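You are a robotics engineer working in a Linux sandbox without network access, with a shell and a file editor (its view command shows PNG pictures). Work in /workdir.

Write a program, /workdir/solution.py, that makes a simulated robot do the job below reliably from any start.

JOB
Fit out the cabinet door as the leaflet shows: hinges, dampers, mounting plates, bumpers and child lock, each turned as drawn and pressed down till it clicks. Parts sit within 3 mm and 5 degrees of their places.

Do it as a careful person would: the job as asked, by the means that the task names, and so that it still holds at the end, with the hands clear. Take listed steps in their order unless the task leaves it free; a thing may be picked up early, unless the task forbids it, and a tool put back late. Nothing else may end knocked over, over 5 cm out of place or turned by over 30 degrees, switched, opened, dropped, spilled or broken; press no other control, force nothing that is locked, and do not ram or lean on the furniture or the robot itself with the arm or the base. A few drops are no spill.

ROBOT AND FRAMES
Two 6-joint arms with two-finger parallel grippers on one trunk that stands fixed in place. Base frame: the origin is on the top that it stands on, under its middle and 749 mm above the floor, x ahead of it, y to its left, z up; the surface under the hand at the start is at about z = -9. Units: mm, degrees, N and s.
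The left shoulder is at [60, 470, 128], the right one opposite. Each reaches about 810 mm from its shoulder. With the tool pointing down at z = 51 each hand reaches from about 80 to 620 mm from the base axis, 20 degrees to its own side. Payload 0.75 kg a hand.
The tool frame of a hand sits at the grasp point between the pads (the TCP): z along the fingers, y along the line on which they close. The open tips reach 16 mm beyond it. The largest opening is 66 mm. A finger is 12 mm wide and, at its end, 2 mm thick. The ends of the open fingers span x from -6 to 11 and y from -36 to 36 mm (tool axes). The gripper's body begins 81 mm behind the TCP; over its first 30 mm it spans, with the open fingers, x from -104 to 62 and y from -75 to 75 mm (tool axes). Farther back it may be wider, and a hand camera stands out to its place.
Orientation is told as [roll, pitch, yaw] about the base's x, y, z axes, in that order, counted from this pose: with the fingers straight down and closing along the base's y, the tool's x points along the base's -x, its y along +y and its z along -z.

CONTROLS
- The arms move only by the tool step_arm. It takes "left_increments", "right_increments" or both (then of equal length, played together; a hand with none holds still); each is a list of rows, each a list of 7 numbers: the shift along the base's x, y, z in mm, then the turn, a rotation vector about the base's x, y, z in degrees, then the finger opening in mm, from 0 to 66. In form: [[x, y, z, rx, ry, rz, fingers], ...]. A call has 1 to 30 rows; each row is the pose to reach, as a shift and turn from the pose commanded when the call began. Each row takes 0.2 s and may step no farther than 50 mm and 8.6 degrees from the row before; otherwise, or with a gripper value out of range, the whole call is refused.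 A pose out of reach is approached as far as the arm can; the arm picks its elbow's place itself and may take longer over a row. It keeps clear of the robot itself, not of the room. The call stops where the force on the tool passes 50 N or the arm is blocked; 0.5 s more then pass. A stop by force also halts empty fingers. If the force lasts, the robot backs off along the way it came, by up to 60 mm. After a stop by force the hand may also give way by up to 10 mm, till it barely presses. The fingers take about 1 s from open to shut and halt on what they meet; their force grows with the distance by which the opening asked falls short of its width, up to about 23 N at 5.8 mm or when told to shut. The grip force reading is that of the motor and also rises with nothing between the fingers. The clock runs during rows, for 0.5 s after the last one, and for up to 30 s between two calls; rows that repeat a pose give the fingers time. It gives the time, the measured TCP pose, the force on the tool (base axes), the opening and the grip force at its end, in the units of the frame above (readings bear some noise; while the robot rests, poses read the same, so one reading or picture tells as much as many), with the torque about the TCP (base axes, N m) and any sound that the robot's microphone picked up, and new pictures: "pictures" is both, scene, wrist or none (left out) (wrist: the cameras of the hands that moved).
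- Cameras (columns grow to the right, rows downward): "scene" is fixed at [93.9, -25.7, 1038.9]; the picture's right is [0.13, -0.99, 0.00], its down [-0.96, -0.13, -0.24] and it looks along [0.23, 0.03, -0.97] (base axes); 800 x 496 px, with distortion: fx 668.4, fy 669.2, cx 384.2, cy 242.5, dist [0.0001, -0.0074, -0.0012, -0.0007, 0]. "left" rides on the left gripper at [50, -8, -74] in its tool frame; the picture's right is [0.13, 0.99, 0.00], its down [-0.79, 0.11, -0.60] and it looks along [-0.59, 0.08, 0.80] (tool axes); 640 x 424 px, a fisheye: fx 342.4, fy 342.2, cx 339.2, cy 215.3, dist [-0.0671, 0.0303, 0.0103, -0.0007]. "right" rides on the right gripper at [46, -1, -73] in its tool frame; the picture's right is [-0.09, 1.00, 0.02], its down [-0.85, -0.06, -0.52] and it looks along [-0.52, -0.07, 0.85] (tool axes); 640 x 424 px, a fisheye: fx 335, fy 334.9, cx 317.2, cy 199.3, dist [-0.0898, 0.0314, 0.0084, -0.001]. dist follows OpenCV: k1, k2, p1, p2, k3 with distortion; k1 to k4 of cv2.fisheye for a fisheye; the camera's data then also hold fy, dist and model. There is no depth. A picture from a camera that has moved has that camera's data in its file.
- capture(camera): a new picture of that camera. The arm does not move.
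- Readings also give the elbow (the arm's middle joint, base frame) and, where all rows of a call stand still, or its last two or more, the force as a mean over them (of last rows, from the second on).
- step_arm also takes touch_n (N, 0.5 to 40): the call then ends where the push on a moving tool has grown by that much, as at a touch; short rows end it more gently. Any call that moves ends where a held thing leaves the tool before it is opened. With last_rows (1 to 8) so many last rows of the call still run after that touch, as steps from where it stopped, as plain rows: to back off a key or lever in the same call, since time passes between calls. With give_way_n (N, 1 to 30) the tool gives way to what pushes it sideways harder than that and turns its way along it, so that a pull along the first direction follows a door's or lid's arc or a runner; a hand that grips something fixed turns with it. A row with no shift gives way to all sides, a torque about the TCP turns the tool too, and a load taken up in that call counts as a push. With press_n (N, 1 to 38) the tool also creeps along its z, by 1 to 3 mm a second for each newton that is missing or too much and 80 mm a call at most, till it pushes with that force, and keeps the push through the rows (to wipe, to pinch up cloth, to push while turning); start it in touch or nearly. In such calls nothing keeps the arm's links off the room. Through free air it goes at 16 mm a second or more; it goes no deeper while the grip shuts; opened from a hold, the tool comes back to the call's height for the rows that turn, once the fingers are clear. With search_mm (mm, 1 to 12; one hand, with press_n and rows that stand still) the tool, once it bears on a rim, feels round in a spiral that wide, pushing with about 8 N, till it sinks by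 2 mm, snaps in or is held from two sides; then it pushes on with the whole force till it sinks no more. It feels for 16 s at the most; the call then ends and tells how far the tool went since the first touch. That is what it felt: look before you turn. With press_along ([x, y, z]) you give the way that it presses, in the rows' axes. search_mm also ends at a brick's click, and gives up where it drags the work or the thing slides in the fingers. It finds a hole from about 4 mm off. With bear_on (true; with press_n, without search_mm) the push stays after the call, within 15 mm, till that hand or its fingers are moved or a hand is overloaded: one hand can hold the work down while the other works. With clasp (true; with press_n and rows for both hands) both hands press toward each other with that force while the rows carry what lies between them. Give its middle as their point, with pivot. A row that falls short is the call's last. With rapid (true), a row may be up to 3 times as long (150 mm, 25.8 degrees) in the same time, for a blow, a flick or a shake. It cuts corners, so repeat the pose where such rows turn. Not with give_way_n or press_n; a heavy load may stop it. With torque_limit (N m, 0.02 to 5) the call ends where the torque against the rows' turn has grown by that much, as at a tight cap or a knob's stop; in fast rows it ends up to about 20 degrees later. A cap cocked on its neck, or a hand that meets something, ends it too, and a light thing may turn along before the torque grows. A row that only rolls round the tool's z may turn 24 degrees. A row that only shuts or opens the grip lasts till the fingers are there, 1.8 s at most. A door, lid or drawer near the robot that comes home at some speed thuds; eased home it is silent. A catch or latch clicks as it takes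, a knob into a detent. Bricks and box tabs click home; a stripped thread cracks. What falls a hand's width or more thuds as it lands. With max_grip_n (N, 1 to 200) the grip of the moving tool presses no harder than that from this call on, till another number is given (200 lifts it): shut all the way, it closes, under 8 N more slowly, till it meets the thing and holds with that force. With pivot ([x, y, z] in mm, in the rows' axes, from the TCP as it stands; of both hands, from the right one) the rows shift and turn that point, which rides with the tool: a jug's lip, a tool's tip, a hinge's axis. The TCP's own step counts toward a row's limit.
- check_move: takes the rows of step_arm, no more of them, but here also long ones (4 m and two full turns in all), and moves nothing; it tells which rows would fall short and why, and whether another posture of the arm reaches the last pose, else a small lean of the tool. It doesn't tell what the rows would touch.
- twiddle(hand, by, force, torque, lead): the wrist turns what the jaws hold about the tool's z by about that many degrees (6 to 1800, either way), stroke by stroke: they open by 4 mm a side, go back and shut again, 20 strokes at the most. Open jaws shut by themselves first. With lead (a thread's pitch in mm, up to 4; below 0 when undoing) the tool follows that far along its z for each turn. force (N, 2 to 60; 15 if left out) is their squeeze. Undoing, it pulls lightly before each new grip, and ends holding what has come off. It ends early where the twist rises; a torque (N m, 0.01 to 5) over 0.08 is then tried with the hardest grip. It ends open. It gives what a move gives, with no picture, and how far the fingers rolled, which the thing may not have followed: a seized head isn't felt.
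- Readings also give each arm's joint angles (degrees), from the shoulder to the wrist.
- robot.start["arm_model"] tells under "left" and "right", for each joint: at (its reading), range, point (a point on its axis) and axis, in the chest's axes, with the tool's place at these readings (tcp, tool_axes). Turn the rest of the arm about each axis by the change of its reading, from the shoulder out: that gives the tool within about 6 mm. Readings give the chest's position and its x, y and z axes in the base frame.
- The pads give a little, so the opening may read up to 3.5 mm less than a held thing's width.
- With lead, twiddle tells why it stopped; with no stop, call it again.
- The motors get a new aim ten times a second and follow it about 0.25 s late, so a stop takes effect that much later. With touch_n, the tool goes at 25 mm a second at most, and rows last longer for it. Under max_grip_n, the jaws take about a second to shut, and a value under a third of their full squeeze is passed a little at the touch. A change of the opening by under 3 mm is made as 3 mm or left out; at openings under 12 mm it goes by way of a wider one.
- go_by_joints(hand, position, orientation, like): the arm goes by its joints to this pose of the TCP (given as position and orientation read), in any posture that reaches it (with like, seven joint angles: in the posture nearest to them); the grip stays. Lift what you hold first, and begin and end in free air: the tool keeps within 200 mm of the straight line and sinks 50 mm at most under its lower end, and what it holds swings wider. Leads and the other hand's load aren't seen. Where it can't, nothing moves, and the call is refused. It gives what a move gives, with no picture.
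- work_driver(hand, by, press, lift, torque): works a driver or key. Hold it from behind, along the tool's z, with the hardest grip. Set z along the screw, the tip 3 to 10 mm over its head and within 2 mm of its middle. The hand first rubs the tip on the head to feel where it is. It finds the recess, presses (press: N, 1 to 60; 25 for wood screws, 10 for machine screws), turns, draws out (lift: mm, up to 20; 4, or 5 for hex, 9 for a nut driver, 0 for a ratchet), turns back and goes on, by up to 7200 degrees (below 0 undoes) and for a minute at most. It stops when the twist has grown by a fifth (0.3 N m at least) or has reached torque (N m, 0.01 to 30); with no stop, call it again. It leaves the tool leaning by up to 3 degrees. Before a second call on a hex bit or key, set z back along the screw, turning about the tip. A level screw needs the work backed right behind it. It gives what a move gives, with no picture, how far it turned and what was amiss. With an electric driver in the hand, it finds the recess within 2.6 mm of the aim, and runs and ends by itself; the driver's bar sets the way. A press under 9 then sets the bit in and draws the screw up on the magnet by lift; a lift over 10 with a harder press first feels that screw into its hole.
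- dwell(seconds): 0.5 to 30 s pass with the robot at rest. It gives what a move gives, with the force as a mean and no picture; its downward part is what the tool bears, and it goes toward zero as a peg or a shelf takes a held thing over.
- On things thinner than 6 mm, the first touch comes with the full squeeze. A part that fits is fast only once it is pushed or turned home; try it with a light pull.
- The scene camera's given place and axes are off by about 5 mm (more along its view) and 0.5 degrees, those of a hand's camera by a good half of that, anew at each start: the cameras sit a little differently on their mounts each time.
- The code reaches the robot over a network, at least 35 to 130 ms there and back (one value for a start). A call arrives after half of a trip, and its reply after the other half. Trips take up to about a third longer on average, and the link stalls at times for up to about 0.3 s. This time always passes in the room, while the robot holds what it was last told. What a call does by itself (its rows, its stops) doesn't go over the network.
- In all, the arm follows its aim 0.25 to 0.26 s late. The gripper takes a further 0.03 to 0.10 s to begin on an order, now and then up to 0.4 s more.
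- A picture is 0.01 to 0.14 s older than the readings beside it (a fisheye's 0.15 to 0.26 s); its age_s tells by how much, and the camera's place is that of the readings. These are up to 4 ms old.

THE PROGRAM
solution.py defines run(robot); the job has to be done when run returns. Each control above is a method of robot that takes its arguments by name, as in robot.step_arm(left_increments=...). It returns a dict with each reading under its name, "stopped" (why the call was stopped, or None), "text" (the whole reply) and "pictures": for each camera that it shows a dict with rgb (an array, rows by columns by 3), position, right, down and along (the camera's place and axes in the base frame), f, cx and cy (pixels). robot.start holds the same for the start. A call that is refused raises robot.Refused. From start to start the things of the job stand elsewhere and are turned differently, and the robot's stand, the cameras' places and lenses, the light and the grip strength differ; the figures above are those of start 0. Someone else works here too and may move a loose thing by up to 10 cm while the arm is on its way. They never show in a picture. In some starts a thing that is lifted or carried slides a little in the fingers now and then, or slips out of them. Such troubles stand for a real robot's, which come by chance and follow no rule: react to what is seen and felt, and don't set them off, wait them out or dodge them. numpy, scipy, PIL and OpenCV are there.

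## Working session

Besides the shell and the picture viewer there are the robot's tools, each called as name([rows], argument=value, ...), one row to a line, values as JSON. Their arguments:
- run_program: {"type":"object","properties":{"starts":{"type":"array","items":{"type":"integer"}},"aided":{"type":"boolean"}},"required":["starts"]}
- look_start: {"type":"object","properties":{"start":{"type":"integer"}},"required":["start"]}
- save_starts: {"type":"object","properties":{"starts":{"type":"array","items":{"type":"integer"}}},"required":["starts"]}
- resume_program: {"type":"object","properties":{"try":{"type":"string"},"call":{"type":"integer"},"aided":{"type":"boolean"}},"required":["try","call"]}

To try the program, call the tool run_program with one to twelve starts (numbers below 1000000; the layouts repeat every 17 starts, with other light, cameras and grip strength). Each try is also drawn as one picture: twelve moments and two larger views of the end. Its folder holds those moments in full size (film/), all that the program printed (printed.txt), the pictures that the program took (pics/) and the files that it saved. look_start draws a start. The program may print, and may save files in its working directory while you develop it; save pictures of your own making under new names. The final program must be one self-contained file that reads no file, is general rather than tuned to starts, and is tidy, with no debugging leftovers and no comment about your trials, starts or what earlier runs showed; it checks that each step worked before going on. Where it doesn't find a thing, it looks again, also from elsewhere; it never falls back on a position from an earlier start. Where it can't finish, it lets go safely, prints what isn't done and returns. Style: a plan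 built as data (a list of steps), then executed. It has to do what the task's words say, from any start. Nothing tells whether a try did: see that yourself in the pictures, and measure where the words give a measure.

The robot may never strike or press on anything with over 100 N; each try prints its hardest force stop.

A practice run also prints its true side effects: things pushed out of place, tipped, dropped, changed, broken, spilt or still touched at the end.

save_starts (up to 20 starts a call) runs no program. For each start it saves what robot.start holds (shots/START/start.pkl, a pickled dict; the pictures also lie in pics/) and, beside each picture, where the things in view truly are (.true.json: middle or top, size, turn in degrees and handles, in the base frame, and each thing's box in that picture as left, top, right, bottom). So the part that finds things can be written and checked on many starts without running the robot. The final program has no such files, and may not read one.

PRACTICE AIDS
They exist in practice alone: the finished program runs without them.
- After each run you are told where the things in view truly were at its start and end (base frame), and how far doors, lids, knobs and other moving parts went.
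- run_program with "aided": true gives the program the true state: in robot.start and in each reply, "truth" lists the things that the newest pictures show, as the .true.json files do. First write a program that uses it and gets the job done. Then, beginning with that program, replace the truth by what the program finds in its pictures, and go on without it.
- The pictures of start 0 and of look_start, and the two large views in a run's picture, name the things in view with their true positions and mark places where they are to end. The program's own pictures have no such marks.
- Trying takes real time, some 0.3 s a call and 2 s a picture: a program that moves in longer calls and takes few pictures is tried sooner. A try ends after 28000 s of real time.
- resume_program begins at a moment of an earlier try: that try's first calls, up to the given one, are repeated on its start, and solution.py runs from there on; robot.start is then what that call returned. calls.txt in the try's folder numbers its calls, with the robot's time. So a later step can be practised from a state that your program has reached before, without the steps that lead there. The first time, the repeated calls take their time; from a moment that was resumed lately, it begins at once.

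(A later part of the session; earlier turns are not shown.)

View /workdir/runs/055_start402/film.png

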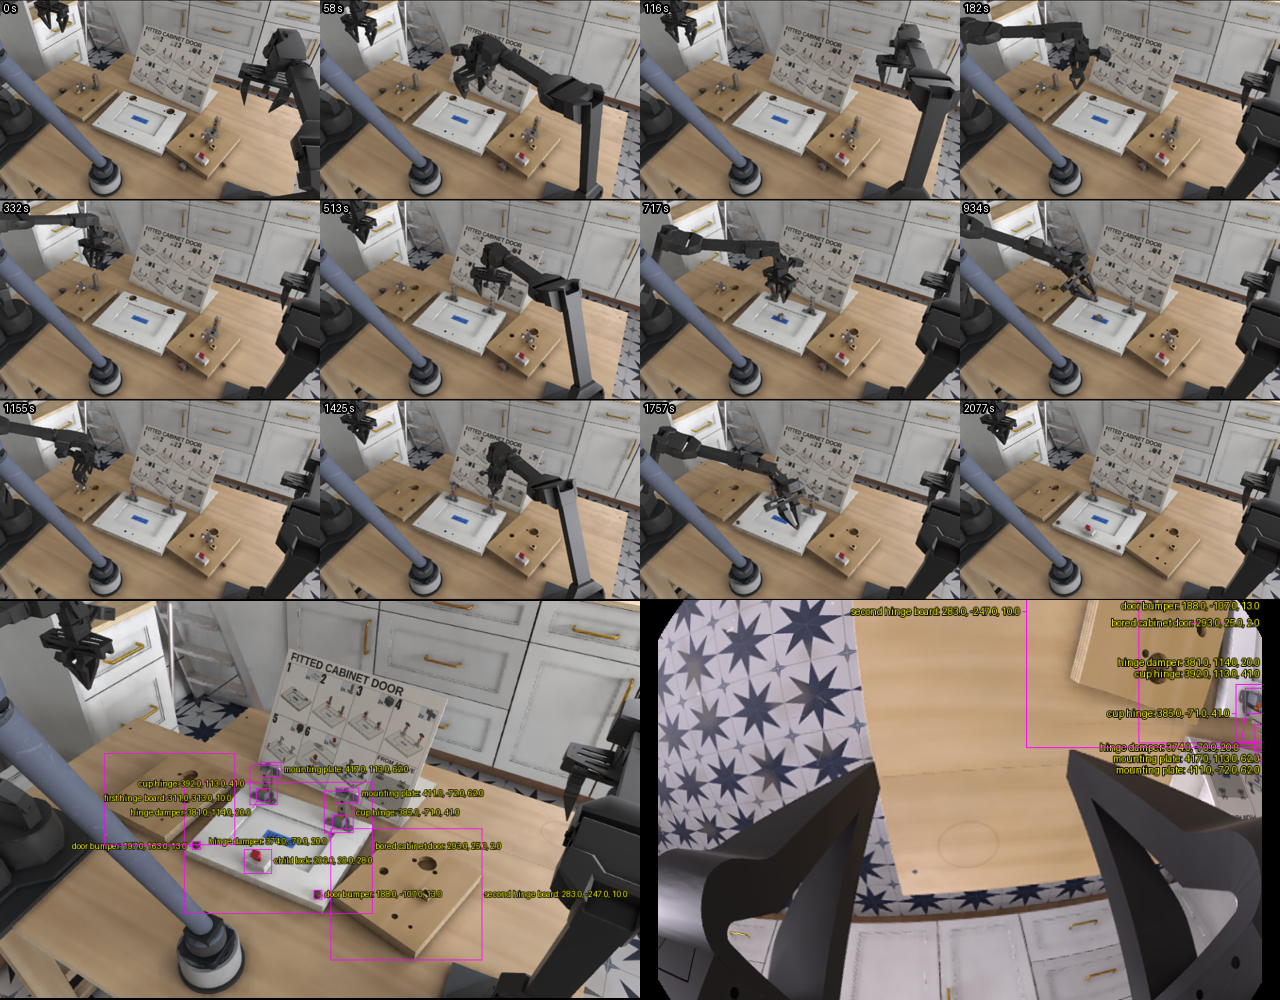

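```bash
cd /workdir && for s in 398 399 400 401 402 403; do echo == $s; ls runs/055_start$s; cat runs/055_start$s/printed.txt | tail -8; ls runs/055_start$s/film; done; cat dev/j1.py; cat dev/pv.py
```

```text
== 398
calls.txt
film
film.png
pics
printed.txt
solution.py
fit the first bumper: the bumper has slid in the fingers
The door is fitted out.
00_0s.png
01_57s.png
02_106s.png
03_167s.png
04_300s.png
05_467s.png
06_645s.png
07_895s.png
08_1104s.png
09_1358s.png
10_1596s.png
11_1877s.png
== 399
calls.txt
film
film.png
pics
printed.txt
solution.py
fit the first damper: the damper has slid in the fingers
fit the child lock: the lock has slid in the fingers
The door is fitted out.
00_0s.png
01_61s.png
02_105s.png
03_166s.png
04_290s.png
05_450s.png
06_625s.png
07_862s.png
08_1077s.png
09_1328s.png
10_1552s.png
11_1903s.png
== 400
calls.txt
film
film.png
pics
printed.txt
solution.py
fit the first damper: the left arm stopped: it does not get where it should
The door is fitted out.
00_0s.png
01_61s.png
02_117s.png
03_185s.png
04_330s.png
05_511s.png
06_711s.png
07_935s.png
08_1150s.png
09_1420s.png
10_1759s.png
11_2063s.png
== 401
calls.txt
film
film.png
pics
printed.txt
solution.py
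fit the first bumper: the bumper is not where it was
The door is fitted out.
00_0s.png
01_58s.png
02_114s.png
03_163s.png
04_286s.png
05_444s.png
06_678s.png
07_884s.png
08_1093s.png
09_1277s.png
10_1573s.png
11_1855s.png
== 402
calls.txt
film
film.png
pics
printed.txt
solution.py
fit the second bumper: the right arm stopped: it does not get where it should
fit the second bumper: the bumper does not go in
The door is fitted out.
00_0s.png
01_58s.png
02_116s.png
03_182s.png
04_332s.png
05_513s.png
06_717s.png
07_934s.png
08_1155s.png
09_1425s.png
10_1757s.png
11_2077s.png
== 403
calls.txt
film
film.png
pics
printed.txt
solution.py
fit the second bumper: the bumper has slid in the fingers
The door is fitted out.
00_0s.png
01_57s.png
02_92s.png
03_165s.png
04_291s.png
05_457s.png
06_627s.png
07_857s.png
08_1059s.png
09_1304s.png
10_1524s.png
11_1849s.png
import sys, json, glob, os, numpy as np
sys.path.insert(0,'/workdir')
from solution import *
np.set_printoptions(precision=1, suppress=True, linewidth=200)
run=sys.argv[1]; a,b=int(sys.argv[2]),int(sys.argv[3])
def cam(f):
    j=json.load(open(f)); R=Rotation.from_matrix(np.array([j[k] for k in ('right','down','along')]).T).as_matrix(); return pose(R,j['position'])
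num=lambda f:int(os.path.basename(f).split('_')[0])
fs=[f for f in sorted(glob.glob(f'/workdir/runs/{run}/pics/*.json'), key=num) if num(f)>0]
import pickle
st=pickle.load(open(f'/workdir/shots/{run.split("start")[1]}/start.pkl','rb'))
br={s:inverse(read_tool(st,s))@cam(f'/workdir/runs/{run}/pics/000_{s}.json') for s in SIDES}
calls=[l.split() for l in open(f'/workdir/runs/{run}/calls.txt')]
print(len(fs), sum(c[3]=='capture' for c in calls))
i=0; t0=0; pend=[]
for c in calls:
    n,t=int(c[0]),float(c[1])
    if c[3]=='capture':
        f=fs[i]; i+=1; side=f.split('_')[-1][:-5]; T=cam(f)@inverse(br[side])
        if a<=n<=b: print('    ',' '.join(pend)); print(n,'pic',num(f),side,T[:3,3],Linkage(side).joints(T),'tilt %.0f'%angle(T[:3,2],-Z))
        pend=[]
    else: pend.append('%s%.1f'%(c[3][0].upper(),t-t0))
    t0=t
"""pv.py RUN x y z half [from_call to_call] : crops of the program's own pictures that look at a point"""
import sys, glob, json, os, numpy as np, cv2
from vw import *
def pics(run):
    calls = [l.split() for l in open(f'/workdir/runs/{run}/calls.txt')]
    caps = [(int(c[0]), float(c[1])) for c in calls if c[-1] == 'capture']
    files = sorted((f for f in glob.glob(f'/workdir/runs/{run}/pics/*.json') if not os.path.basename(f).startswith('000_')), key=lambda f: int(os.path.basename(f).split('_')[0]))
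    return [dict(json.load(open(f)), file=f[:-4] + 'png', call=c, t=t) for (c, t), f in zip(caps, files)]
def rgb(c):
    c['rgb'] = cv2.imread(c['file'])[..., ::-1].copy(); return c
if __name__ == '__main__':
    run = sys.argv[1]; P = np.array(sys.argv[2:5], float); half = float(sys.argv[5]); a, b = (int(x) for x in (sys.argv[6:8] or (0, 99999)))
    L = []
    for c in pics(run):
        uv = proj(c, P)
        if a <= c['call'] <= b and 30 < uv[0] < 610 and 20 < uv[1] < 260 and all(np.linalg.norm(np.subtract(c['position'], o['position'])) > 25 for o in L): L.append(c)
    L = sorted(L, key=lambda c: np.linalg.norm(c['position'] - P))[:int(os.environ.get('N', 12))]
    sheet([crop(rgb(c), P, half) for c in L], 4, labels=['%d %s' % (c['call'], np.round(c['position']).astype(int)) for c in L], gamma=.7)
```

```bash
cd /workdir && export OMP_NUM_THREADS=1 OPENBLAS_NUM_THREADS=1 && python - <<'E'
import cv2, numpy as np
ims=[]
for s in (398,399,400,401,402,403):
    im=cv2.imread(f'runs/055_start{s}/film/'+sorted(__import__('os').listdir(f'runs/055_start{s}/film'))[-1])
    im=cv2.resize(im,(640,400)); cv2.putText(im,str(s),(560,30),0,1,(0,0,255),2); ims.append(im)
cv2.imwrite('tmp/m.png',np.vstack([np.hstack(ims[i:i+2]) for i in (0,2,4)]))
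D={398:((345,53,2,-85),[(436,158,42),(453,-33,42),(425,157,21),(442,-34,21),(463,160,64),(480,-31,64),(228,184,13),(254,-96,13),(255,45,29)]),
399:((376,73,4,-178),[(475,-23,45),(284,-30,45),(474,-12,24),(284,-18,24),(475,-50,66),(285,-56,66),(512,181,16),(233,172,16),(373,163,31)]),
400:((334,38,2,-83),[(416,139,40),(438,-41,40),(406,137,20),(427,-42,20),(441,142,61),(463,-38,61),(220,157,13),(252,-106,13),(249,27,27)]),
401:((194,27,9,-98),[(293,100,45),(271,-69,45),(283,102,26),(261,-68,26),(317,97,65),(295,-72,65),(118,164,20),(85,-85,20),(114,38,33)]),
402:((293,25,2,-92),[(392,113,41),(385,-71,41),(381,114,20),(374,-70,20),(417,113,62),(411,-72,62),(197,163,13),(188,-107,13),(206,28,28)]),
403:((402,64,5,-82),[(484,166,43),(508,-14,43),(473,165,23),(497,-16,23),(509,170,64),(533,-11,64),(286,183,16),(321,-82,16),(317,52,31)])}
np.set_printoptions(precision=1,suppress=True,linewidth=220)
for s,(d,P) in D.items():
    P=np.array(P,float)-d[:3]
    v=(P[1]-P[0])+(P[7]-P[6]); a=np.arctan2(v[1],v[0]); R=np.array([[np.cos(a),np.sin(a),0],[-np.sin(a),np.cos(a),0],[0,0,1]])
    Q=P@R.T; k=np.linalg.norm(P[7]-P[6])/264
    print(s,'%.3f'%k,' '.join(str(q) for q in Q/k))
E
grep -n "does not get where" solution.py; grep -n "does not go in" solution.py
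```

```text
398 1.065 [-90.4  94.   37.6] [89.6 93.6 37.6] [-90.4  83.7  17.8] [89.6 83.3 17.8] [-90.  119.5  58.2] [ 90.1 119.   58.2] [-132.5  -98.2   10.3] [131.5 -97.8  10.3] [ -0.2 -84.8  25.3]
399 1.057 [-90.5  93.9  38.8] [90.3 94.4 38.8] [-89.9  83.5  18.9] [89.9 83.1 18.9] [-89.6 119.4  58.6] [ 90.2 119.   58.6] [-132.   -97.7   11.3] [132.  -98.2  11.3] [ -0.1 -85.2  25.5]
400 1.004 [-90.   93.3  37.9] [90.7 93.3 37.9] [-89.2  83.2  17.9] [90.3 82.3 17.9] [-90.  118.4  58.8] [ 90.7 118.4  58.8] [-131.5  -98.4   11. ] [132.5 -98.5  11. ] [  0.6 -85.4  24.9]
401 0.951 [-89.6  93.2  37.8] [89.5 93.4 37.8] [-90.4  82.5  17.9] [89.8 82.8 17.9] [-89.8 118.6  58.9] [ 89.3 118.8  58.9] [-132.3  -98.    11.6] [131.7 -98.2  11.6] [ -0.5 -84.9  25.2]
402 1.023 [-89.4  93.7  38.1] [90.6 93.2 38.1] [-89.9  82.9  17.6] [90.  82.4 17.6] [-90.2 118.1  58.6] [ 90.7 118.6  58.6] [-131.5  -98.5   10.7] [132.5 -98.   10.7] [  0.1 -85.1  25.4]
403 1.013 [-89.2  93.5  37.5] [90.1 93.7 37.5] [-89.7  82.6  17.8] [90.7 82.6 17.8] [-89.9 118.5  58.3] [ 90.4 118.5  58.3] [-131.6  -98.1   10.9] [132.4 -98.3  10.9] [  0.7 -84.8  25.7]
809:            self.halt("it does not get where it should")
2141:    raise Trouble(f"the {arm.load.kind} does not go in")
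```

View /workdir/tmp/m.png

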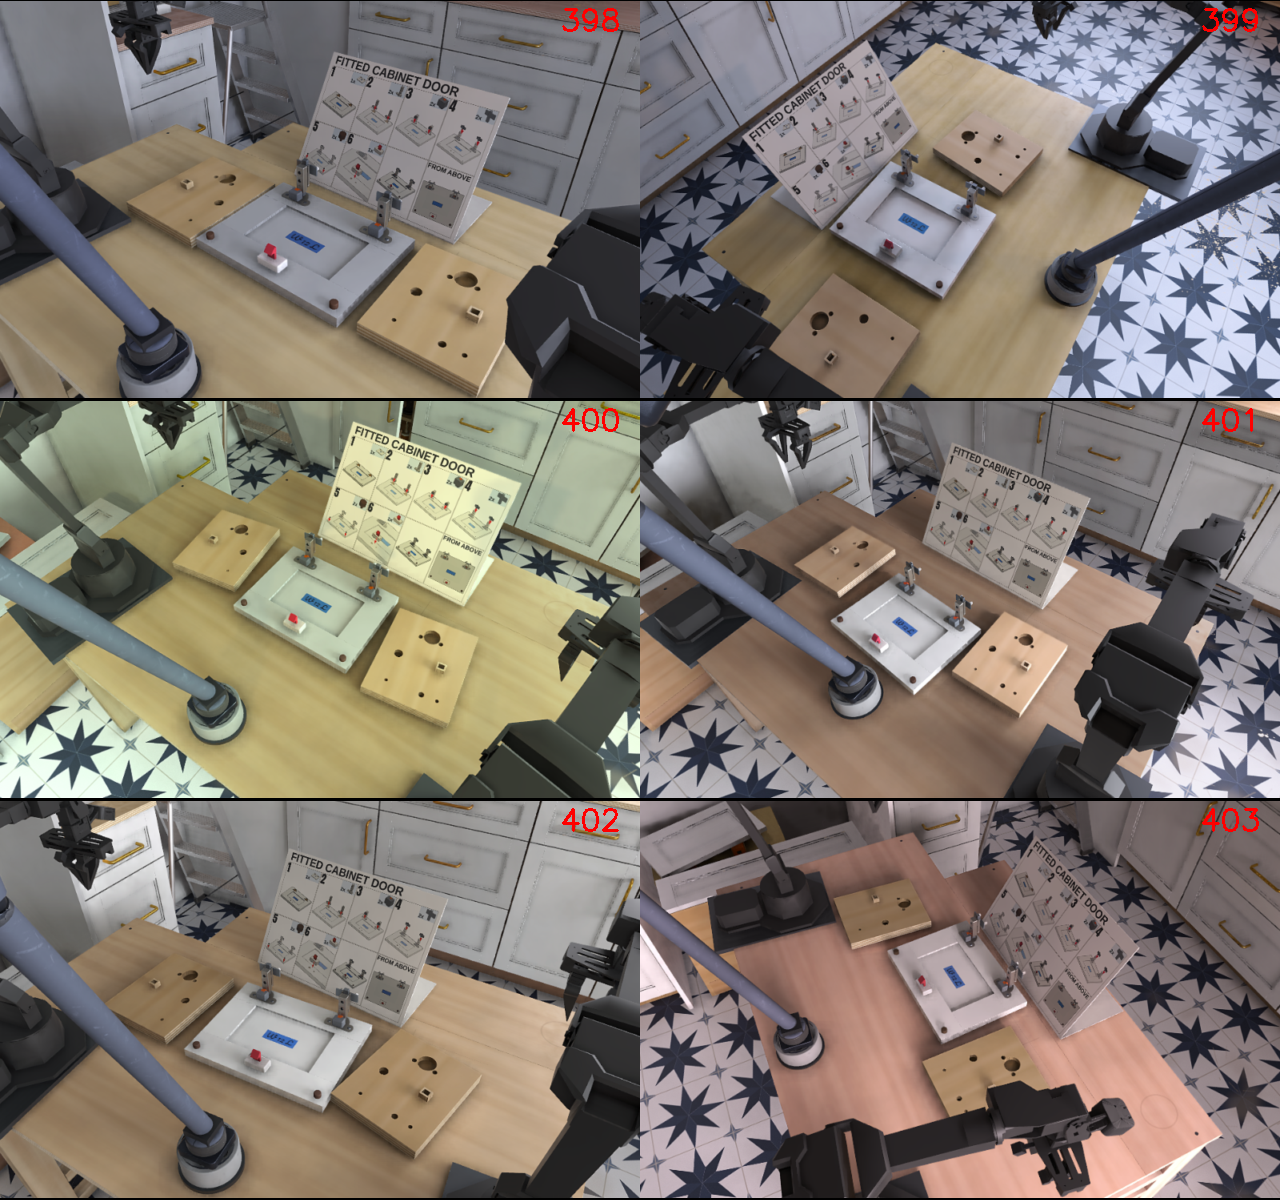

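save_starts(starts=[400,402])

```text
shots/400: start.pkl, pics/000_scene.true.json, pics/000_right.true.json, pics/000_left.true.json
shots/402: start.pkl, pics/000_scene.true.json, pics/000_right.true.json, pics/000_left.true.json
```

```bash
cd /workdir && sed -n 700,900p solution.py
```

```text
        names = [sighting.side + end for end in (" joints", " stand", " mount")] + ["table", "scale", sighting.slab]
        index = np.concatenate([self.blocks[name] for name in names])
        error, columns = self._error(sighting), []
        for i in index:
            self.values[i] += 1e-4
            columns.append((self._error(sighting) - error) / 1e-4)
            self.values[i] -= 1e-4
        slopes = np.array(columns).T
        sighting.linear = index, slopes, error - slopes @ self.values[index]

    def add(self, side, joints, slab, camera, fit, scale):
        noise = np.linalg.inv(stiffness(0.25, 0.08, inverse(fit.pose) @ camera))
        information = fit.information @ np.linalg.inv(np.eye(6) + noise @ fit.information)
        self.sightings.append(Sighting(side, joints, slab, inverse(camera) @ fit.pose, scale, information))
        early = sum(s.side == side for s in self.sightings) <= 12
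        for robust in (False, True, True):
            for sighting in self.sightings[0 if early else -1:]:
                self._linearise(sighting)
            self._solve(robust)

    def _solve(self, robust):
        matrix, vector = np.diag(self.spreads ** -2), self.expected * self.spreads ** -2
        for sighting in self.sightings:
            index, slopes, constant = sighting.linear
            error = slopes @ self.values[index] + constant
            weighted = slopes.T @ sighting.information / (1 + robust * (error @ sighting.information @ error) / 20)
            matrix[np.ix_(index, index)] += weighted @ slopes
            vector[index] -= weighted @ constant
        self.values = np.linalg.solve(matrix, vector)


# ---------------------------------------------------------------- moving an arm

class Trouble(Exception):
    """A step did not go as planned."""


class Arm:
    """One arm, moved by its true pose; its soft joints are led by their sag and friction."""

    GAINS = np.radians([43, 265, 227, 78, 37, 10.4]) * 1000      # N mm per degree

    def __init__(self, robot, side):
        self.robot, self.side, self.calibration = robot, side, None
        self.linkage = Linkage(side)
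        self.reply = robot.start
        self.aim = self.goal = read_tool(robot.start, side)
        self.opening = 66.0
        self.load, self.grasp = None, None
        self.halted, self.clicks, self.pops = False, 0, []
        self.adrift = False     # the commanded pose may differ a little from the aim
        self.ways = np.ones(6)
        self.learnt = {1: np.zeros(6), -1: np.zeros(6)}

    @property
    def joints(self):
        return self.linkage.joints(read_tool(self.reply, self.side))

    @property
    def tool(self):
        return self.pose_at(self.joints)

    @property
    def gap(self):
        return self.reply[self.side + "_finger_gap"]

    @property
    def force(self):
        return np.array(self.reply[self.side + "_wrist_force"])

    @property
    def fell_short(self):
        return "out of reach" in self.reply["text"]

    def solve(self, T):
        return self.calibration.joints(self.side, T)

    def pose_at(self, q):
        return self.calibration.tool(self.side, q)

    def raised(self, q, height):
        """The posture with the tool that much higher, drawn in where the arm is too short for it."""
        T = shifted(self.linkage.tool(q), height * Z)
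        return np.clip(self.linkage.joints(T, self.linkage.SPAN), self.linkage.LOW, self.linkage.HIGH)

    def anchor(self):
        """Makes the commanded pose known, by commanding one outright just above the present one."""
        self.aim = self.goal = self.linkage.tool(self.raised(self.joints, 12))
        orientation = Rotation.from_matrix(self.aim[:3, :3] @ TOOL_DOWN).as_euler("xyz", degrees=True)
        self.reply = self.robot.go_by_joints(hand=self.side, position=self.aim[:3, 3].tolist(),
                                             orientation=orientation.tolist(),
                                             like=self.reply[self.side + "_joint angles"])
        self.halted = self.adrift = False

    def free(self):
        """Forgets the learnt lead after a halt, lifts the tool clear, as nearly as that can be done, and anchors it."""
        self.settle()
        self.aim, self.learnt = read_tool(self.reply, self.side), {way: np.zeros(6) for way in self.learnt}
        with contextlib.suppress(Trouble):
            self.follow([self.raised(self.joints, height) for height in (15, 30, 45)], 10)
        self.anchor()

    def halt(self, reason):
        """Gives up a move, after which the commanded pose is no longer known."""
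        self.halted = True
        raise Trouble(f"the {self.side} arm stopped: {reason}")

    def check_arrival(self, mm):
        if np.greater(apart(self.goal, read_tool(self.reply, self.side)), (mm, 5)).any():
            self.halt("it does not get where it should")

    def take(self, reply):
        """Takes over a call's readings; counts the clicks of parts going home and notes where one came out."""
        self.reply = reply
        heard = " ".join(line for line in reply["text"].splitlines() if line.startswith("heard"))
        self.clicks += "snap" in heard
        self.pops += [apply(self.tool, TIP)] * ("pop" in heard)

    def settle(self):
        """Lets the arm's swinging die down."""
        for _ in range(5):
            before = self.tool
            self.take(self.robot.dwell(seconds=0.5))
            if apart(before, self.tool)[0] < 0.6:
                return

    def lead(self, q, ways):
        """Degrees by which each joint's command has to lead it while it moves that way."""
        T, points, axes = self.linkage.chain(q)
        weights = [(1, 8, points[1:3].mean(0)), (2, 10, points[2:4].mean(0)), (4, 8, apply(T, -110 * Z))]
        load = sum((np.arange(6) <= last) * weight * (np.cross(centre - points, -Z) * axes).sum(1) / 1000
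                   for last, weight, centre in weights)
        sag = load * [0, 0.145, 0.145, 0.65, 0.55, 0]
        friction = abs(load) * [0, 0.065, 0.05, 0, 0, 0] + [0.24, 0.2, 0.17, 0.06, 0.08, 0.2]
        return ways * friction - sag + np.where(ways > 0, self.learnt[1], self.learnt[-1])

    def send(self, aims):
        """Commands a row for each of these joint aims."""
        for first in range(0, len(aims), 25):
            batch = [self.linkage.tool(q) for q in aims[first:first + 25]]
            rows = [np.r_[T[:3, 3] - self.aim[:3, 3], np.degrees(rotvec(T[:3, :3] @ self.aim[:3, :3].T)),
                          self.opening].tolist() for T in batch]
            try:
                self.take(self.robot.step_arm(**{self.side + "_increments": rows}))
            except self.robot.Refused as refusal:
                self.halt(refusal)
            self.aim = batch[-1]
            if self.reply["stopped"]:
                self.halt(self.reply["stopped"])
            if self.fell_short:
                self.aim, self.adrift = self.linkage.tool(self.joints + self.lead(self.joints, self.ways)), True

    def between(self, start, end, mm=40, degrees=7):
        """Evenly spaced postures after start, up to end, in steps that a row may take."""
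        for count in itertools.count(1):
            steps = np.linspace(start, np.clip(end, self.linkage.LOW - 6, self.linkage.HIGH + 6), count + 1)
            poses = [self.linkage.tool(q) for q in steps]
            if all(np.less(apart(a, b), (mm, degrees)).all() for a, b in zip(poses, poses[1:])):
                return list(steps[1:])

    def follow(self, postures, mm=40, learn=False):
        """Moves through these postures; what it misses the last one by can improve the lead."""
        aims, before = [self.linkage.joints(self.aim)], self.joints
        for q in postures:
            moving = abs(q - before) > 0.03
            self.ways = np.where(moving, np.sign(q - before), self.ways)
            aims += self.between(aims[-1], q + self.lead(q, self.ways), mm)
            before = q
        self.goal = self.linkage.tool(before)
        self.send(aims[1:] + aims[-1:] * learn)
        self.check_arrival(10 if learn else 30)
        if learn and not self.fell_short:
            for way, learnt in self.learnt.items():
                learnt += (moving & (self.ways == way)) * 0.4 * np.clip(before - self.joints, -0.4, 0.4)

    def slide(self, T, mm=12):
        """Moves the tool along a straight line."""
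        start, step = self.tool, offset_of(T, self.tool)
        count = 1 + int(np.linalg.norm(step[:3]) / mm)
        self.follow([self.solve(nudged(start, step * (i + 1) / count)) for i in range(count)], 25)

    def creep(self, tools):
        """Moves through poses a few millimetres apart, getting more exact with each."""
        for T in tools:
            self.follow([self.solve(T)], 10, learn=True)

    def push(self, T, force=0.0, point=TIP):
        """Comes down to a pose, where a point of the tool is to push down with that force."""
        q = self.solve(T)
        rate = self.solve(shifted(T, -Z)) - q
        self.ways = np.where(abs(rate) > 0.02, np.sign(rate), self.ways)
        strain = np.degrees(-force * self.linkage.jacobian(q, point)[2]) / self.GAINS
        self.send(self.between(self.linkage.joints(self.aim), q + self.lead(q, self.ways) + strain, 3))

    def grip(self, opening):
        self.opening = float(np.clip(opening, 0, 66))
        self.send([self.linkage.joints(self.aim)] * 3)


# ---------------------------------------------------------------- the work place
```

```bash
cd /workdir/dev && export OMP_NUM_THREADS=1 OPENBLAS_NUM_THREADS=1 && head -3 ../runs/055_start400/calls.txt; python j1.py 055_start400 330 720 | cut -c1-220
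```

```text
1 2.4 s step_arm
2 4.0 s step_arm
3 4.8 s go_by_joints
252 252
     S4.8 D1.1
332 pic 371 right [439.2 -45.2 179.6] [  51.2   45.7   28.7   -8.6   98.8 -137.2] tilt 11
     S2.1 D1.0 D1.1
336 pic 375 right [441.6 -44.7  95.7] [  51.    43.2   49.3   -8.5   81.2 -134.6] tilt 11
     S1.2 S0.9 S1.0 S1.0 S2.0 S0.7 S0.8 S0.8 S0.9 S1.0 S1.0 S1.2 S1.2 S1.0 S1.1 S1.0 S0.8 S1.2 S0.9 S1.4 S1.8 S2.4 D1.1
360 pic 400 right [430.5 -72.4 112.1] [  47.    18.5   94.7    0.4   31.4 -131.2] tilt 35
     S4.3 D1.1 D1.0
364 pic 404 right [431.5 -79.1 109.9] [ 46.9  27.8  74.4  -1.3  62.4 -45.2] tilt 15
     S2.9 D1.1
367 pic 408 right [433.7 -65.5 114.3] [42.5 44.8 43.2 13.1 93.4 15.8] tilt 13
     S5.3 D1.0 D1.1
371 pic 412 right [402.6 -50.1 111.4] [ 51.7  18.3  95.2  -4.9  31.2 136.8] tilt 35
     S4.9 D1.0
374 pic 415 right [448.1 -42.3 135.5] [48.4 41.1 45.6 -1.7 83.  91.9] tilt 10
     S0.8 D1.1 D1.1
378 pic 419 right [447.7 -42.5 117.4] [48.4 41.1 49.1 -1.7 79.8 91.8] tilt 10
     S1.1 S0.9 S1.0 S1.0 S1.0 S0.9 S1.2 S1.2 S1.2 S1.2 S1.2 S1.1 S4.0 S1.6 S4.7 G0.8 S4.8 D1.1
397 pic 439 left [230.4 393.7  81.6] [ 22.9 -27.4 145.4   1.4  60.2 134.8] tilt 2
     S4.7 D1.1 D1.0
401 pic 443 left [215.2 393.5  81.4] [ 23.  -18.7 139.9   3.   71.7  49.1] tilt 13
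     S3.5 D1.0
404 pic 447 left [220.6 433.4  82.2] [ 12.7 -20.4 141.1   0.1  72.3 -49.7] tilt 13
     S5.5 D1.1
407 pic 450 left [260.4 419.9  71.5] [  13.9  -11.   134.9    0.2   68.8 -158.5] tilt 13
     S10.9 S4.0 D1.1
411 pic 454 left [232.6 450.9 125.2] [-24.1 -15.  135.5  26.1  89.3  34.8] tilt 39
     S2.1 D1.1 D1.0
415 pic 458 left [232.7 451.3  34. ] [-24.1  -0.4 143.1  27.9  69.6  24.5] tilt 39
     S1.0 S1.0 S1.0 S1.0 S0.8 S0.7 D1.1 S1.8 G0.8 S4.8 D1.0
427 pic 471 left [231.6 395.2  80.7] [ 22.5 -27.2 145.4   1.1  59.9 134.7] tilt 2
     S4.7 D1.0 D1.1
431 pic 475 left [215.8 394.9  81. ] [ 22.8 -18.7 140.    2.7  71.6  49.5] tilt 13
     S3.2 D1.1
434 pic 478 left [222.5 432.4  82.8] [ 12.8 -20.1 140.7   0.2  72.2 -49.6] tilt 13
     S5.4 D1.0 D1.1
438 pic 482 left [261.4 420.2  71.4] [  13.7  -10.6  134.6    0.2   68.9 -158.6] tilt 13
     S15.2 D1.0
441 pic 486 left [219.4 401.9 125.5] [ 36.2 -23.2 135.  -11.4  82.1 -36.4] tilt 18
     S1.9 D1.1
444 pic 489 left [219.  402.6  39.3] [ 35.8 -12.  144.9 -12.6  61.7 -31.7] tilt 18
     S1.1 S0.9 S1.0 S1.0 S1.0 S0.9 S1.0 S1.4 S2.2 D1.0 D1.1
456 pic 501 left [215.9 413.2  45.1] [ 34.2 -14.6 146.  -13.2  63.  -33.5] tilt 18
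     S8.5 S1.4 D1.1
460 pic 505 left [325.5  29.8 133.7] [ 66.5  37.4  54.4 -20.   94.1 -76.4] tilt 21
     S2.1 D1.1 D1.1
464 pic 509 left [328.5  29.6  46.7] [ 65.3  39.2  67.4 -18.   77.5 -72.6] tilt 18
     S1.2 S1.1 S1.0 S1.0 S0.7 S0.8 S0.8 S1.0 S1.4 S1.5 S2.5 D1.0 D1.1
478 pic 524 left [357.5  33.7  97. ] [  55.3   35.9   61.7    1.    80.7 -133. ] tilt 2
     S3.8 D1.1 D1.0
482 pic 528 left [320.8  57.2  96.3] [ 57.4  27.2  76.6   0.8  74.4 -21. ] tilt 2
     S2.7 D1.0
485 pic 531 left [303.2  33.6  96.5] [60.5 29.5 72.7  1.1 76.  46.8] tilt 2
     S3.2 D1.1
488 pic 534 left [326.5   7.3  97.1] [ 59.8  37.1  59.5   0.7  81.4 131.1] tilt 2
     S8.0 G0.8 S4.8 D1.1
493 pic 540 right [328.8   2.  120.9] [ 52.3  20.2  91.8  35.3  40.9 122.4] tilt 39
     S1.9 D1.0
496 pic 543 right [331.7   1.8  46.6] [ 52.1  26.8  97.1  46.6  31.4 108.6] tilt 39
     S1.0 S1.0 S1.0 S1.0 S0.9 S1.0 S1.0 S1.4 S2.0 D1.0
507 pic 554 right [329.9  24.   56.3] [ 53.8  28.6  92.   43.   33.  114.1] tilt 40
     S7.9 S0.9 D1.1
511 pic 558 right [322.8  39.  142.3] [ 73.6  23.1  89.  -55.6  41.   78.3] tilt 51
     S2.0 D1.1
514 pic 561 right [324.8  37.8  54.8] [ 73.4  31.2  93.8 -69.2  35.4  96. ] tilt 51
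     S1.2 S1.0 S0.9 S1.0 S0.8 S0.8 S0.7 S1.0 S1.4 S1.6 S5.9 S1.4 G0.8 S4.8 D1.1 D1.0
531 pic 579 left [323.6   6.  100. ] [ 60.1  37.1  58.9   0.9  82.1 131.3] tilt 2
     S3.2 D1.1
534 pic 582 left [303.6  34.2  99.9] [60.4 29.2 72.5  0.9 76.3 46.9] tilt 2
     S3.2 D1.1
537 pic 585 left [332.2  60.7  99.8] [ 56.   27.8  75.    1.   75.5 -47.3] tilt 2
     S3.2 D1.1
540 pic 588 left [357.6  34.8 100.4] [  55.2   35.3   62.     1.1   80.6 -132.9] tilt 2
     S8.8 S1.9 D1.1
544 pic 592 left [345.2  38.7 130.6] [52.2 32.9 61.  11.2 85.2 80.6] tilt 11
     S1.7 D1.0
547 pic 595 left [345.2  40.1  71. ] [52.1 35.  68.9 11.6 75.7 79. ] tilt 11
     S1.1 S1.0 S0.9 S1.0 S1.0 S0.9 S1.0 S1.4 S2.0 D1.1
558 pic 607 left [336.   38.1  70.3] [53.1 34.3 70.3 11.6 75.1 79.8] tilt 11
     S7.9 S1.6 D1.0
562 pic 611 left [390.1 132.3 142.5] [  48.7   18.1   82.6   -7.7   71.7 -122.4] tilt 11
     S2.2 D1.1 D1.0
566 pic 615 left [390.8 132.8  61.1] [  48.6   22.9   91.3   -8.4   58.4 -120.7] tilt 10
     S1.2 S0.9 S1.0 S1.0 S0.8 S0.9 S0.7 S0.8 S1.0 S1.2 S1.0 S1.0 S1.0 S0.9 S0.8 S0.8 S0.8 S0.7 S1.4 S1.4 S2.2 D1.0
589 pic 638 left [440.5 144.2 120.3] [  40.2   29.    68.9    1.    80.4 -134.1] tilt 2
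     S4.9 D1.1 D1.0
593 pic 643 left [405.4 171.   96.5] [ 34.1  22.5  85.6  16.3  73.  -34.6] tilt 16
     S2.7 D1.0
596 pic 646 left [376.8 129.3  99.2] [46.8 22.6 83.5  0.8 72.1 47.2] tilt 2
     S2.4 D1.1
599 pic 649 left [393.6 107.9  99.7] [ 47.   27.9  74.8   1.   75.5 107.5] tilt 2
     S7.7 D1.1
602 pic 652 left [397.1 129.5 139.1] [ 52.5  18.5  84.2 -18.8  69.1 -16.5] tilt 20
     S1.6 D1.1
605 pic 655 left [397.4 129.3  73.9] [ 52.5  22.4  91.4 -20.6  58.4 -12.4] tilt 20
     S1.0 S1.0 S1.0 S0.9 S1.0 S1.0 S1.1 S1.2 S1.4 S4.5 G0.8 S5.7 S2.0 D1.0 D1.1
621 pic 671 right [ 486.1 -141.4   73.8] [  38.5   40.8   57.3   -2.3   82.  -129.3] tilt 2
     S3.2 D1.1
624 pic 675 right [ 463.1 -161.1   76.3] [ 37.9  33.4  70.   -1.2  76.3 -44.7] tilt 1
     S3.3 D1.0
627 pic 678 right [ 441.6 -139.4   75.8] [41.8 32.9 71.  -2.3 76.  48.9] tilt 2
     S3.4 D1.1
630 pic 681 right [ 460.7 -114.9   73.8] [ 42.1  40.2  58.5  -1.4  81.5 134.4] tilt 1
     S7.7 D1.1
633 pic 684 right [ 475.6 -141.2  126.9] [ 35.9  46.   38.2   6.8 103.4  46.2] tilt 10
     S2.0 D1.1 D1.1
637 pic 688 right [ 475.4 -143.1   45.8] [36.1 46.5 52.8  5.6 88.4 44.8] tilt 10
     S1.6 S1.1 S1.4 S1.0 S0.9 S1.0 S1.0 S1.4 S2.2 D1.0
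648 pic 699 right [ 469.2 -140.7   48.2] [36.4 45.5 54.3  6.3 88.  44.7] tilt 10
     S7.1 D1.1
651 pic 702 right [332.1  33.7 134.1] [ 60.6  39.7  48.3   3.1  81.9 152. ] tilt 10
     S2.2 D1.2 D1.0
655 pic 706 right [334.5  32.   47.3] [ 60.2  42.7  59.6   3.4  68.7 151.6] tilt 10
     S1.1 S1.0 S1.0 S0.8 S0.7 S0.8 S0.8 S1.0 S1.8 S1.7 S5.7 G0.8 S5.7 S2.3 D1.1 D1.1
672 pic 724 left [354.1  32.5  97.9] [  55.7   35.6   62.     1.1   80.6 -132.8] tilt 2
     S3.3 D1.0
675 pic 727 left [331.9  59.   97. ] [ 56.2  28.2  74.8   0.8  75.4 -47.6] tilt 2
     S3.2 D1.1
678 pic 730 left [301.9  33.5  95.8] [60.6 29.5 72.8  1.1 76.  47. ] tilt 2
     S3.2 D1.0
681 pic 733 left [326.7   7.2  96. ] [ 59.8  37.4  59.1   0.7  81.7 131.3] tilt 2
     S8.7 S3.2 D1.0
685 pic 738 left [283.6  36.3 136.6] [ 80.4  20.5  93.2 -53.8  66.7 -78.4] tilt 49
     S2.1 D1.1
688 pic 741 left [285.6  36.9  39.6] [ 80.1  30.1  98.3 -60.   58.8 -64.8] tilt 49
     S1.1 S1.0 S1.0 S0.9 S1.0 S1.1 S1.0 S1.6 S1.9 D1.1
699 pic 752 left [309.7  35.3  54.4] [ 77.   29.4  95.9 -59.1  58.2 -69.4] tilt 49
     S7.1 D1.1
702 pic 755 left [340.2  37.  144.3] [  43.    37.7   58.3   38.9   93.6 -107.4] tilt 40
     S2.2 D1.0
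705 pic 758 left [336.6  35.1  56.6] [  43.4   42.4   67.    39.3   83.4 -115.9] tilt 40
     S1.6 S1.0 S1.0 S0.8 S0.7 S1.0 S0.7 S1.0 S1.4 S1.5 S4.0 D1.1
718 pic 771 left [354.2  30.  101.1] [  55.9   35.8   60.9    0.9   81.2 -133.1] tilt 2
```

```bash
cd /workdir && cmp solution.py tmp/final_v10.py && echo same && export OMP_NUM_THREADS=1 OPENBLAS_NUM_THREADS=1 && sed -n 409,428p runs/055_start400/calls.txt && python - <<'E'
import cv2, numpy as np
ims=[]
for n in (443,454,458,471):
    im=cv2.imread(f'runs/055_start400/pics/{n}_left.png'); cv2.putText(im,str(n),(560,30),0,1,(0,0,255),2); ims.append(im)
cv2.imwrite('tmp/m.png',np.vstack([np.hstack(ims[i:i+2]) for i in (0,2)]))
E
grep -n "LOW\b\|HIGH\b" solution.py | head; cd dev; python j1.py 055_start402 1080 1400 | cut -c1-260
```

```text
same
409 620.3 s step_arm
410 621.4 s dwell
411 621.4 s capture
412 623.5 s step_arm
413 624.6 s dwell
414 625.6 s dwell
415 625.7 s capture
416 626.7 s step_arm
417 627.7 s step_arm
418 628.7 s step_arm
419 629.7 s step_arm
420 630.5 s step_arm
421 631.2 s step_arm
422 632.3 s dwell
423 634.1 s step_arm
424 634.9 s go_by_joints
425 639.7 s step_arm
426 640.7 s dwell
427 640.8 s capture
428 645.5 s step_arm
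585:    LOW = np.array([-100, -45, 27, -125, 14, -168.0])
586:    HIGH = np.array([89, 66, 166, 125, 119, 168.0])
632:        return np.minimum(np.minimum(q - self.LOW, self.HIGH - q).min(-1), np.min(rooms, axis=0) / 3)
783:        return np.clip(self.linkage.joints(T, self.linkage.SPAN), self.linkage.LOW, self.linkage.HIGH)
855:            steps = np.linspace(start, np.clip(end, self.linkage.LOW - 6, self.linkage.HIGH + 6), count + 1)
242 242
     S5.5 D1.1 D1.1
1080 pic 1141 right [ 215.4 -325.    73.1] [ 46.  -20.1 141.8  -3.8  57.2  78.8] tilt 3
     S2.6 D1.1
1083 pic 1144 right [ 243.8 -335.1   70.8] [ 26.5 -14.1 137.9  13.   59.7 110.8] tilt 12
     S12.1 S0.7 D1.1
1087 pic 1148 right [ 219.4 -356.3  131.7] [ 23.3 -43.2 146.8  14.   58.9 -28.3] tilt 22
     S2.1 D1.1 D1.1
1091 pic 1152 right [ 219.7 -356.2   40.2] [ 22.7 -30.5 160.1  22.7  34.3 -40.8] tilt 22
     S1.1 S1.0 S0.8 S0.8 S0.8 D1.1 S2.0 G0.8 S6.0 D1.1 D1.1
1103 pic 1164 right [ 252.3 -343.6   73.3] [  36.1  -16.4  138.6   -3.8   56.9 -130.6] tilt 3
     S3.3 D1.1
1106 pic 1167 right [ 230.1 -358.8   73. ] [ 36.2 -21.9 143.3  -3.7  57.8 -45.8] tilt 3
     S5.5 D1.1 D1.1
1110 pic 1171 right [ 215.1 -326.1   72.8] [ 45.9 -20.2 141.9  -3.8  57.3  79.1] tilt 3
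     S2.5 D1.1
1113 pic 1174 right [ 242.1 -336.4   70.8] [ 26.6 -14.3 138.1  12.7  60.  111. ] tilt 11
     S10.4 D1.1
1116 pic 1177 right [ 228.7 -359.   135.1] [ 14.8 -29.  137.5  19.7  72.5 -37.3] tilt 19
     S2.1 D1.1
1119 pic 1180 right [ 230.6 -359.    37.8] [ 14.7 -16.3 149.6  25.1  49.1 -48.4] tilt 19
     S1.1 S1.0 S1.0 S1.0 S1.0 S1.1 S0.9 S1.4 S2.0 D1.1
1130 pic 1192 right [ 224.7 -346.5   41.4] [ 18.8 -17.3 149.5  25.1  49.  -44.4] tilt 19
     S8.1 S3.2 D1.1
1134 pic 1196 right [289.7  33.6 132.7] [ 70.3  45.6  38.3 -13.5  96.8  99.2] tilt 13
     S2.6 D1.1 D1.1
1138 pic 1200 right [289.5  33.9  46.3] [ 70.2  46.3  53.5 -13.3  81.  102.9] tilt 13
     S1.1 S1.0 S1.0 S0.8 S0.7 S0.8 S0.8 S1.0 S1.4 S1.7 S5.9 S0.8 G0.8 S4.8 D1.1 D1.1
1155 pic 1217 left [281.6   4.5  97.9] [ 64.1  35.3  62.5   1.1  83.3 132.6] tilt 2
     S2.4 D1.1
1158 pic 1220 left [269.9  27.4  97.8] [64.2 29.6 72.3  1.  79.3 73.7] tilt 2
     S4.1 D1.0
1161 pic 1223 left [304.6  55.8  97.3] [ 59.1  28.   75.1   0.9  78.4 -46.8] tilt 2
     S3.3 D1.1
1164 pic 1226 left [321.1  23.2  97.8] [  59.3   36.    61.2    0.9   84.2 -131.3] tilt 2
     S7.5 D1.0 D1.1
1168 pic 1230 left [267.1  48.6 126.6] [ 76.7   9.1 109.  -49.7  43.3 -99.7] tilt 43
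     S2.0 D1.0 D1.1
1172 pic 1234 left [266.8  48.9  45. ] [ 76.7  18.1 114.4 -64.4  35.5 -81. ] tilt 43
     S1.1 S1.0 S1.0 S1.0 S1.0 S0.9 S1.0 S1.6 S2.2 D1.1
1183 pic 1245 left [287.9  39.7  58.5] [ 74.   18.4 110.8 -61.3  35.  -86.7] tilt 43
     S7.2 D1.1
1186 pic 1249 left [191.1 -92.6 140.5] [ 63.8  29.2  78.6  53.   55.3 -82.5] tilt 50
     S1.9 D1.1
1189 pic 1252 left [189.5 -92.8  58.6] [ 63.9  35.8  83.8  60.8  49.  -95.1] tilt 50
     S1.5 S1.0 S1.0 S0.9 S0.8 S0.8 S0.8 S0.8 S1.0 S1.0 S1.0 S1.0 S1.0 S1.0 S0.8 S0.8 S1.2 S1.4 S1.0 S1.0 S1.0 S1.2 S0.8 S1.2 S1.2 S1.0 S1.0 S1.0 S1.2 S0.8 S1.2 S1.2 S1.0 S1.0 S1.0 S1.0 S0.8 S1.2 D1.0
1229 pic 1292 left [194.4 -96.   49.9] [ 63.6  37.4  82.9  61.4  48.7 -96.1] tilt 50
     S1.3 S1.0 S1.0 S1.0 S0.8 S0.8 S1.2 S1.2 S1.0 S1.0 S1.0 S0.8 S0.8 S1.2 S1.0 S1.2 S1.0 S1.0 S0.8 S0.8 S1.2 S1.4 S1.0 S1.0 S1.0 S1.3 S0.8 S1.2 D1.1
1259 pic 1322 left [196.9 -95.   49.8] [ 63.3  37.4  82.8  61.3  48.8 -96.1] tilt 50
     S1.4 S1.0 S1.0 S0.9 S0.8 S0.8 S1.2 S1.3 S0.9 S1.0 S1.0 S0.8 S0.8 S1.2 S1.0 S1.2 S1.0 S1.0 S0.8 S0.8 S1.2 S1.2 S1.0 S1.0 S1.0 S0.8 S0.8 S1.2 D1.1
1289 pic 1353 left [196.1 -96.2  49.6] [ 63.4  37.7  82.3  60.8  49.1 -95.4] tilt 50
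     D1.1
1291 pic 1355 left [196.1 -96.2  49.6] [ 63.4  37.7  82.3  60.8  49.1 -95.4] tilt 50
     S4.1 D1.1
1294 pic 1358 left [194.3 -93.  140.9] [ 61.7  37.1  64.8  51.4  71.7 -88.4] tilt 50
     S2.0 D1.0
1297 pic 1361 left [194.9 -94.4  61.1] [ 61.7  43.   70.   54.9  65.3 -98.4] tilt 50
     S1.6 S1.0 S1.0 S1.0 S1.0 S0.8 S0.8 S0.7 S1.0 S1.2 S1.1 S1.0 S1.0 S1.0 S0.9 S1.0 S0.8 S0.8 S1.8 S1.6 S6.0 S1.8 G0.9 S5.6 S2.6 D1.1 D1.1
1325 pic 1389 right [208.6 -96.   89.1] [  70.    12.6  100.8   -3.6   65.8 -129.2] tilt 3
     S3.2 D1.1
1328 pic 1392 right [ 198.5 -122.    88.8] [ 70.2   7.8 107.6  -3.9  63.7 -44.2] tilt 4
     S3.2 D1.1
1331 pic 1395 right [ 170.2 -111.9   87.8] [ 74.6   8.1 107.4  -3.5  63.9  50.2] tilt 3
     S3.3 D1.0
1334 pic 1398 right [179.  -84.9  87.3] [ 74.5  13.  100.6  -3.8  65.8 135.1] tilt 3
     S3.6 D1.1
1337 pic 1401 right [ 191.7 -104.3  126.8] [71.8  7.8 99.8 -3.3 71.7 91.9] tilt 3
     S1.3 D1.1
1340 pic 1404 right [ 193.7 -104.4   61.5] [ 71.6  12.6 106.7  -3.9  59.7  92.3] tilt 3
     S1.3 S1.0 S1.0 S1.0 S1.0 S1.0 S1.0 S1.0 S1.4 S2.4 D1.1
1352 pic 1416 right [ 196.4 -240.1  105.3] [ 61.8 -12.7 128.2  -3.7  63.5 136.7] tilt 4
     S3.3 D1.0
1355 pic 1420 right [ 182.  -264.7  105.8] [ 62.1 -18.1 133.1  -3.8  64.3  52.4] tilt 4
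     S3.3 D1.1
1358 pic 1423 right [ 204.3 -282.9  105.1] [ 55.1 -18.6 133.6  -3.5  64.2 -44.9] tilt 3
     S3.2 D1.1
1361 pic 1426 right [ 223.8 -261.2  105. ] [  54.5  -12.7  128.3   -3.9   63.9 -130.1] tilt 4
     S8.5 S1.5 D1.1
1365 pic 1430 right [ 210.4 -267.8  126.1] [ 49.1 -14.2 125.5   5.7  72.5  64. ] tilt 7
     S1.8 D1.0
1368 pic 1433 right [ 211.9 -267.5   65.9] [ 49.   -8.2 132.5   6.1  59.4  62.5] tilt 6
     S1.1 S1.1 S0.9 S1.0 S1.0 S1.0 S1.0 S1.4 S2.0 D1.1
1379 pic 1444 right [ 204.8 -266.8   67.9] [ 49.9  -8.9 132.8   6.7  60.1  62.8] tilt 7
     S6.2 D1.1
1382 pic 1447 right [212.1  26.3 139.5] [70.7 36.8 52.   5.8 93.7 74.2] tilt 6
     S2.2 D1.1
1385 pic 1450 right [212.   26.9  58.4] [70.6 38.6 64.5  6.2 79.  72.4] tilt 6
```

View /workdir/tmp/m.png

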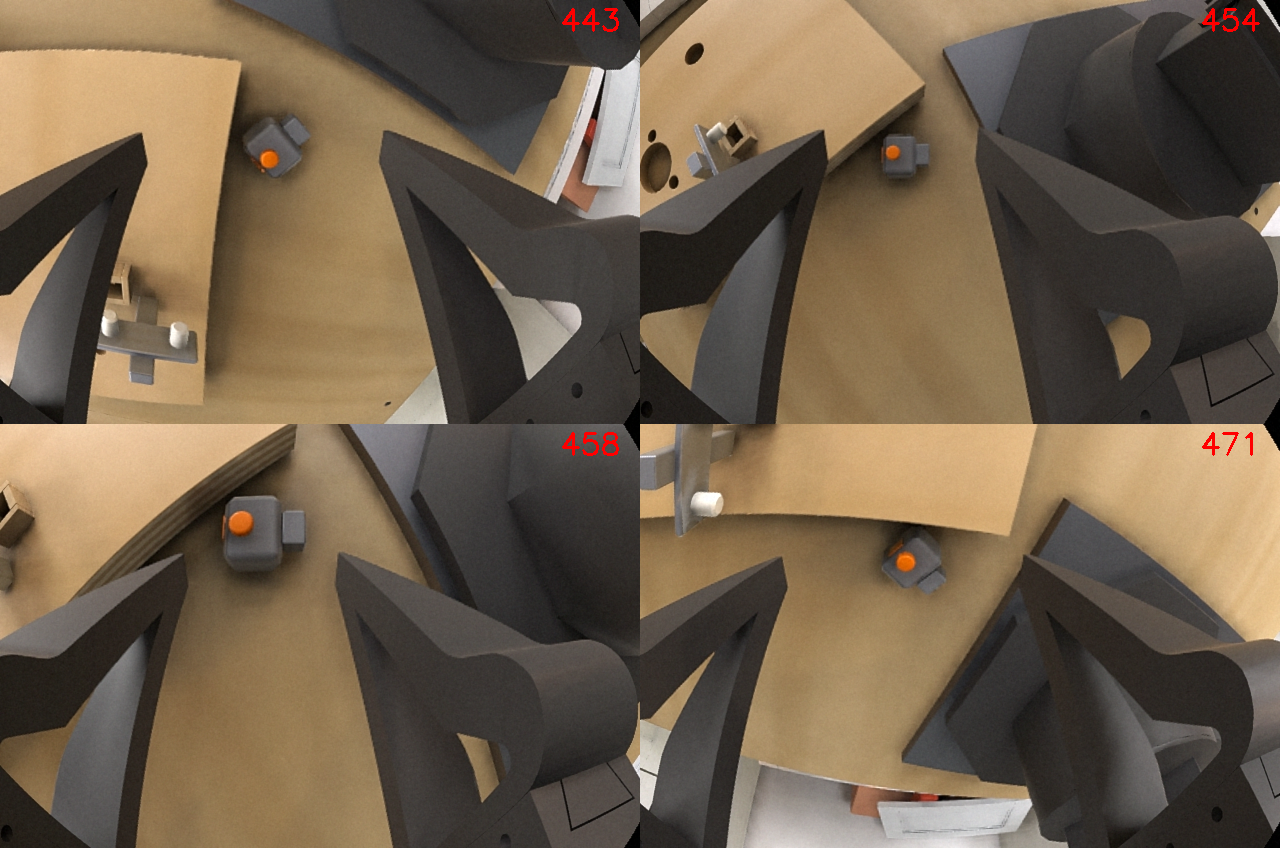

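```bash
cd /workdir && cmp solution.py tmp/final_v10.py && cat > solution.py <<'E'
def run(robot):
    print(robot.start["text"])
    print(robot.dwell(seconds=1.0)["text"])
E
```

```text
(no output)
```

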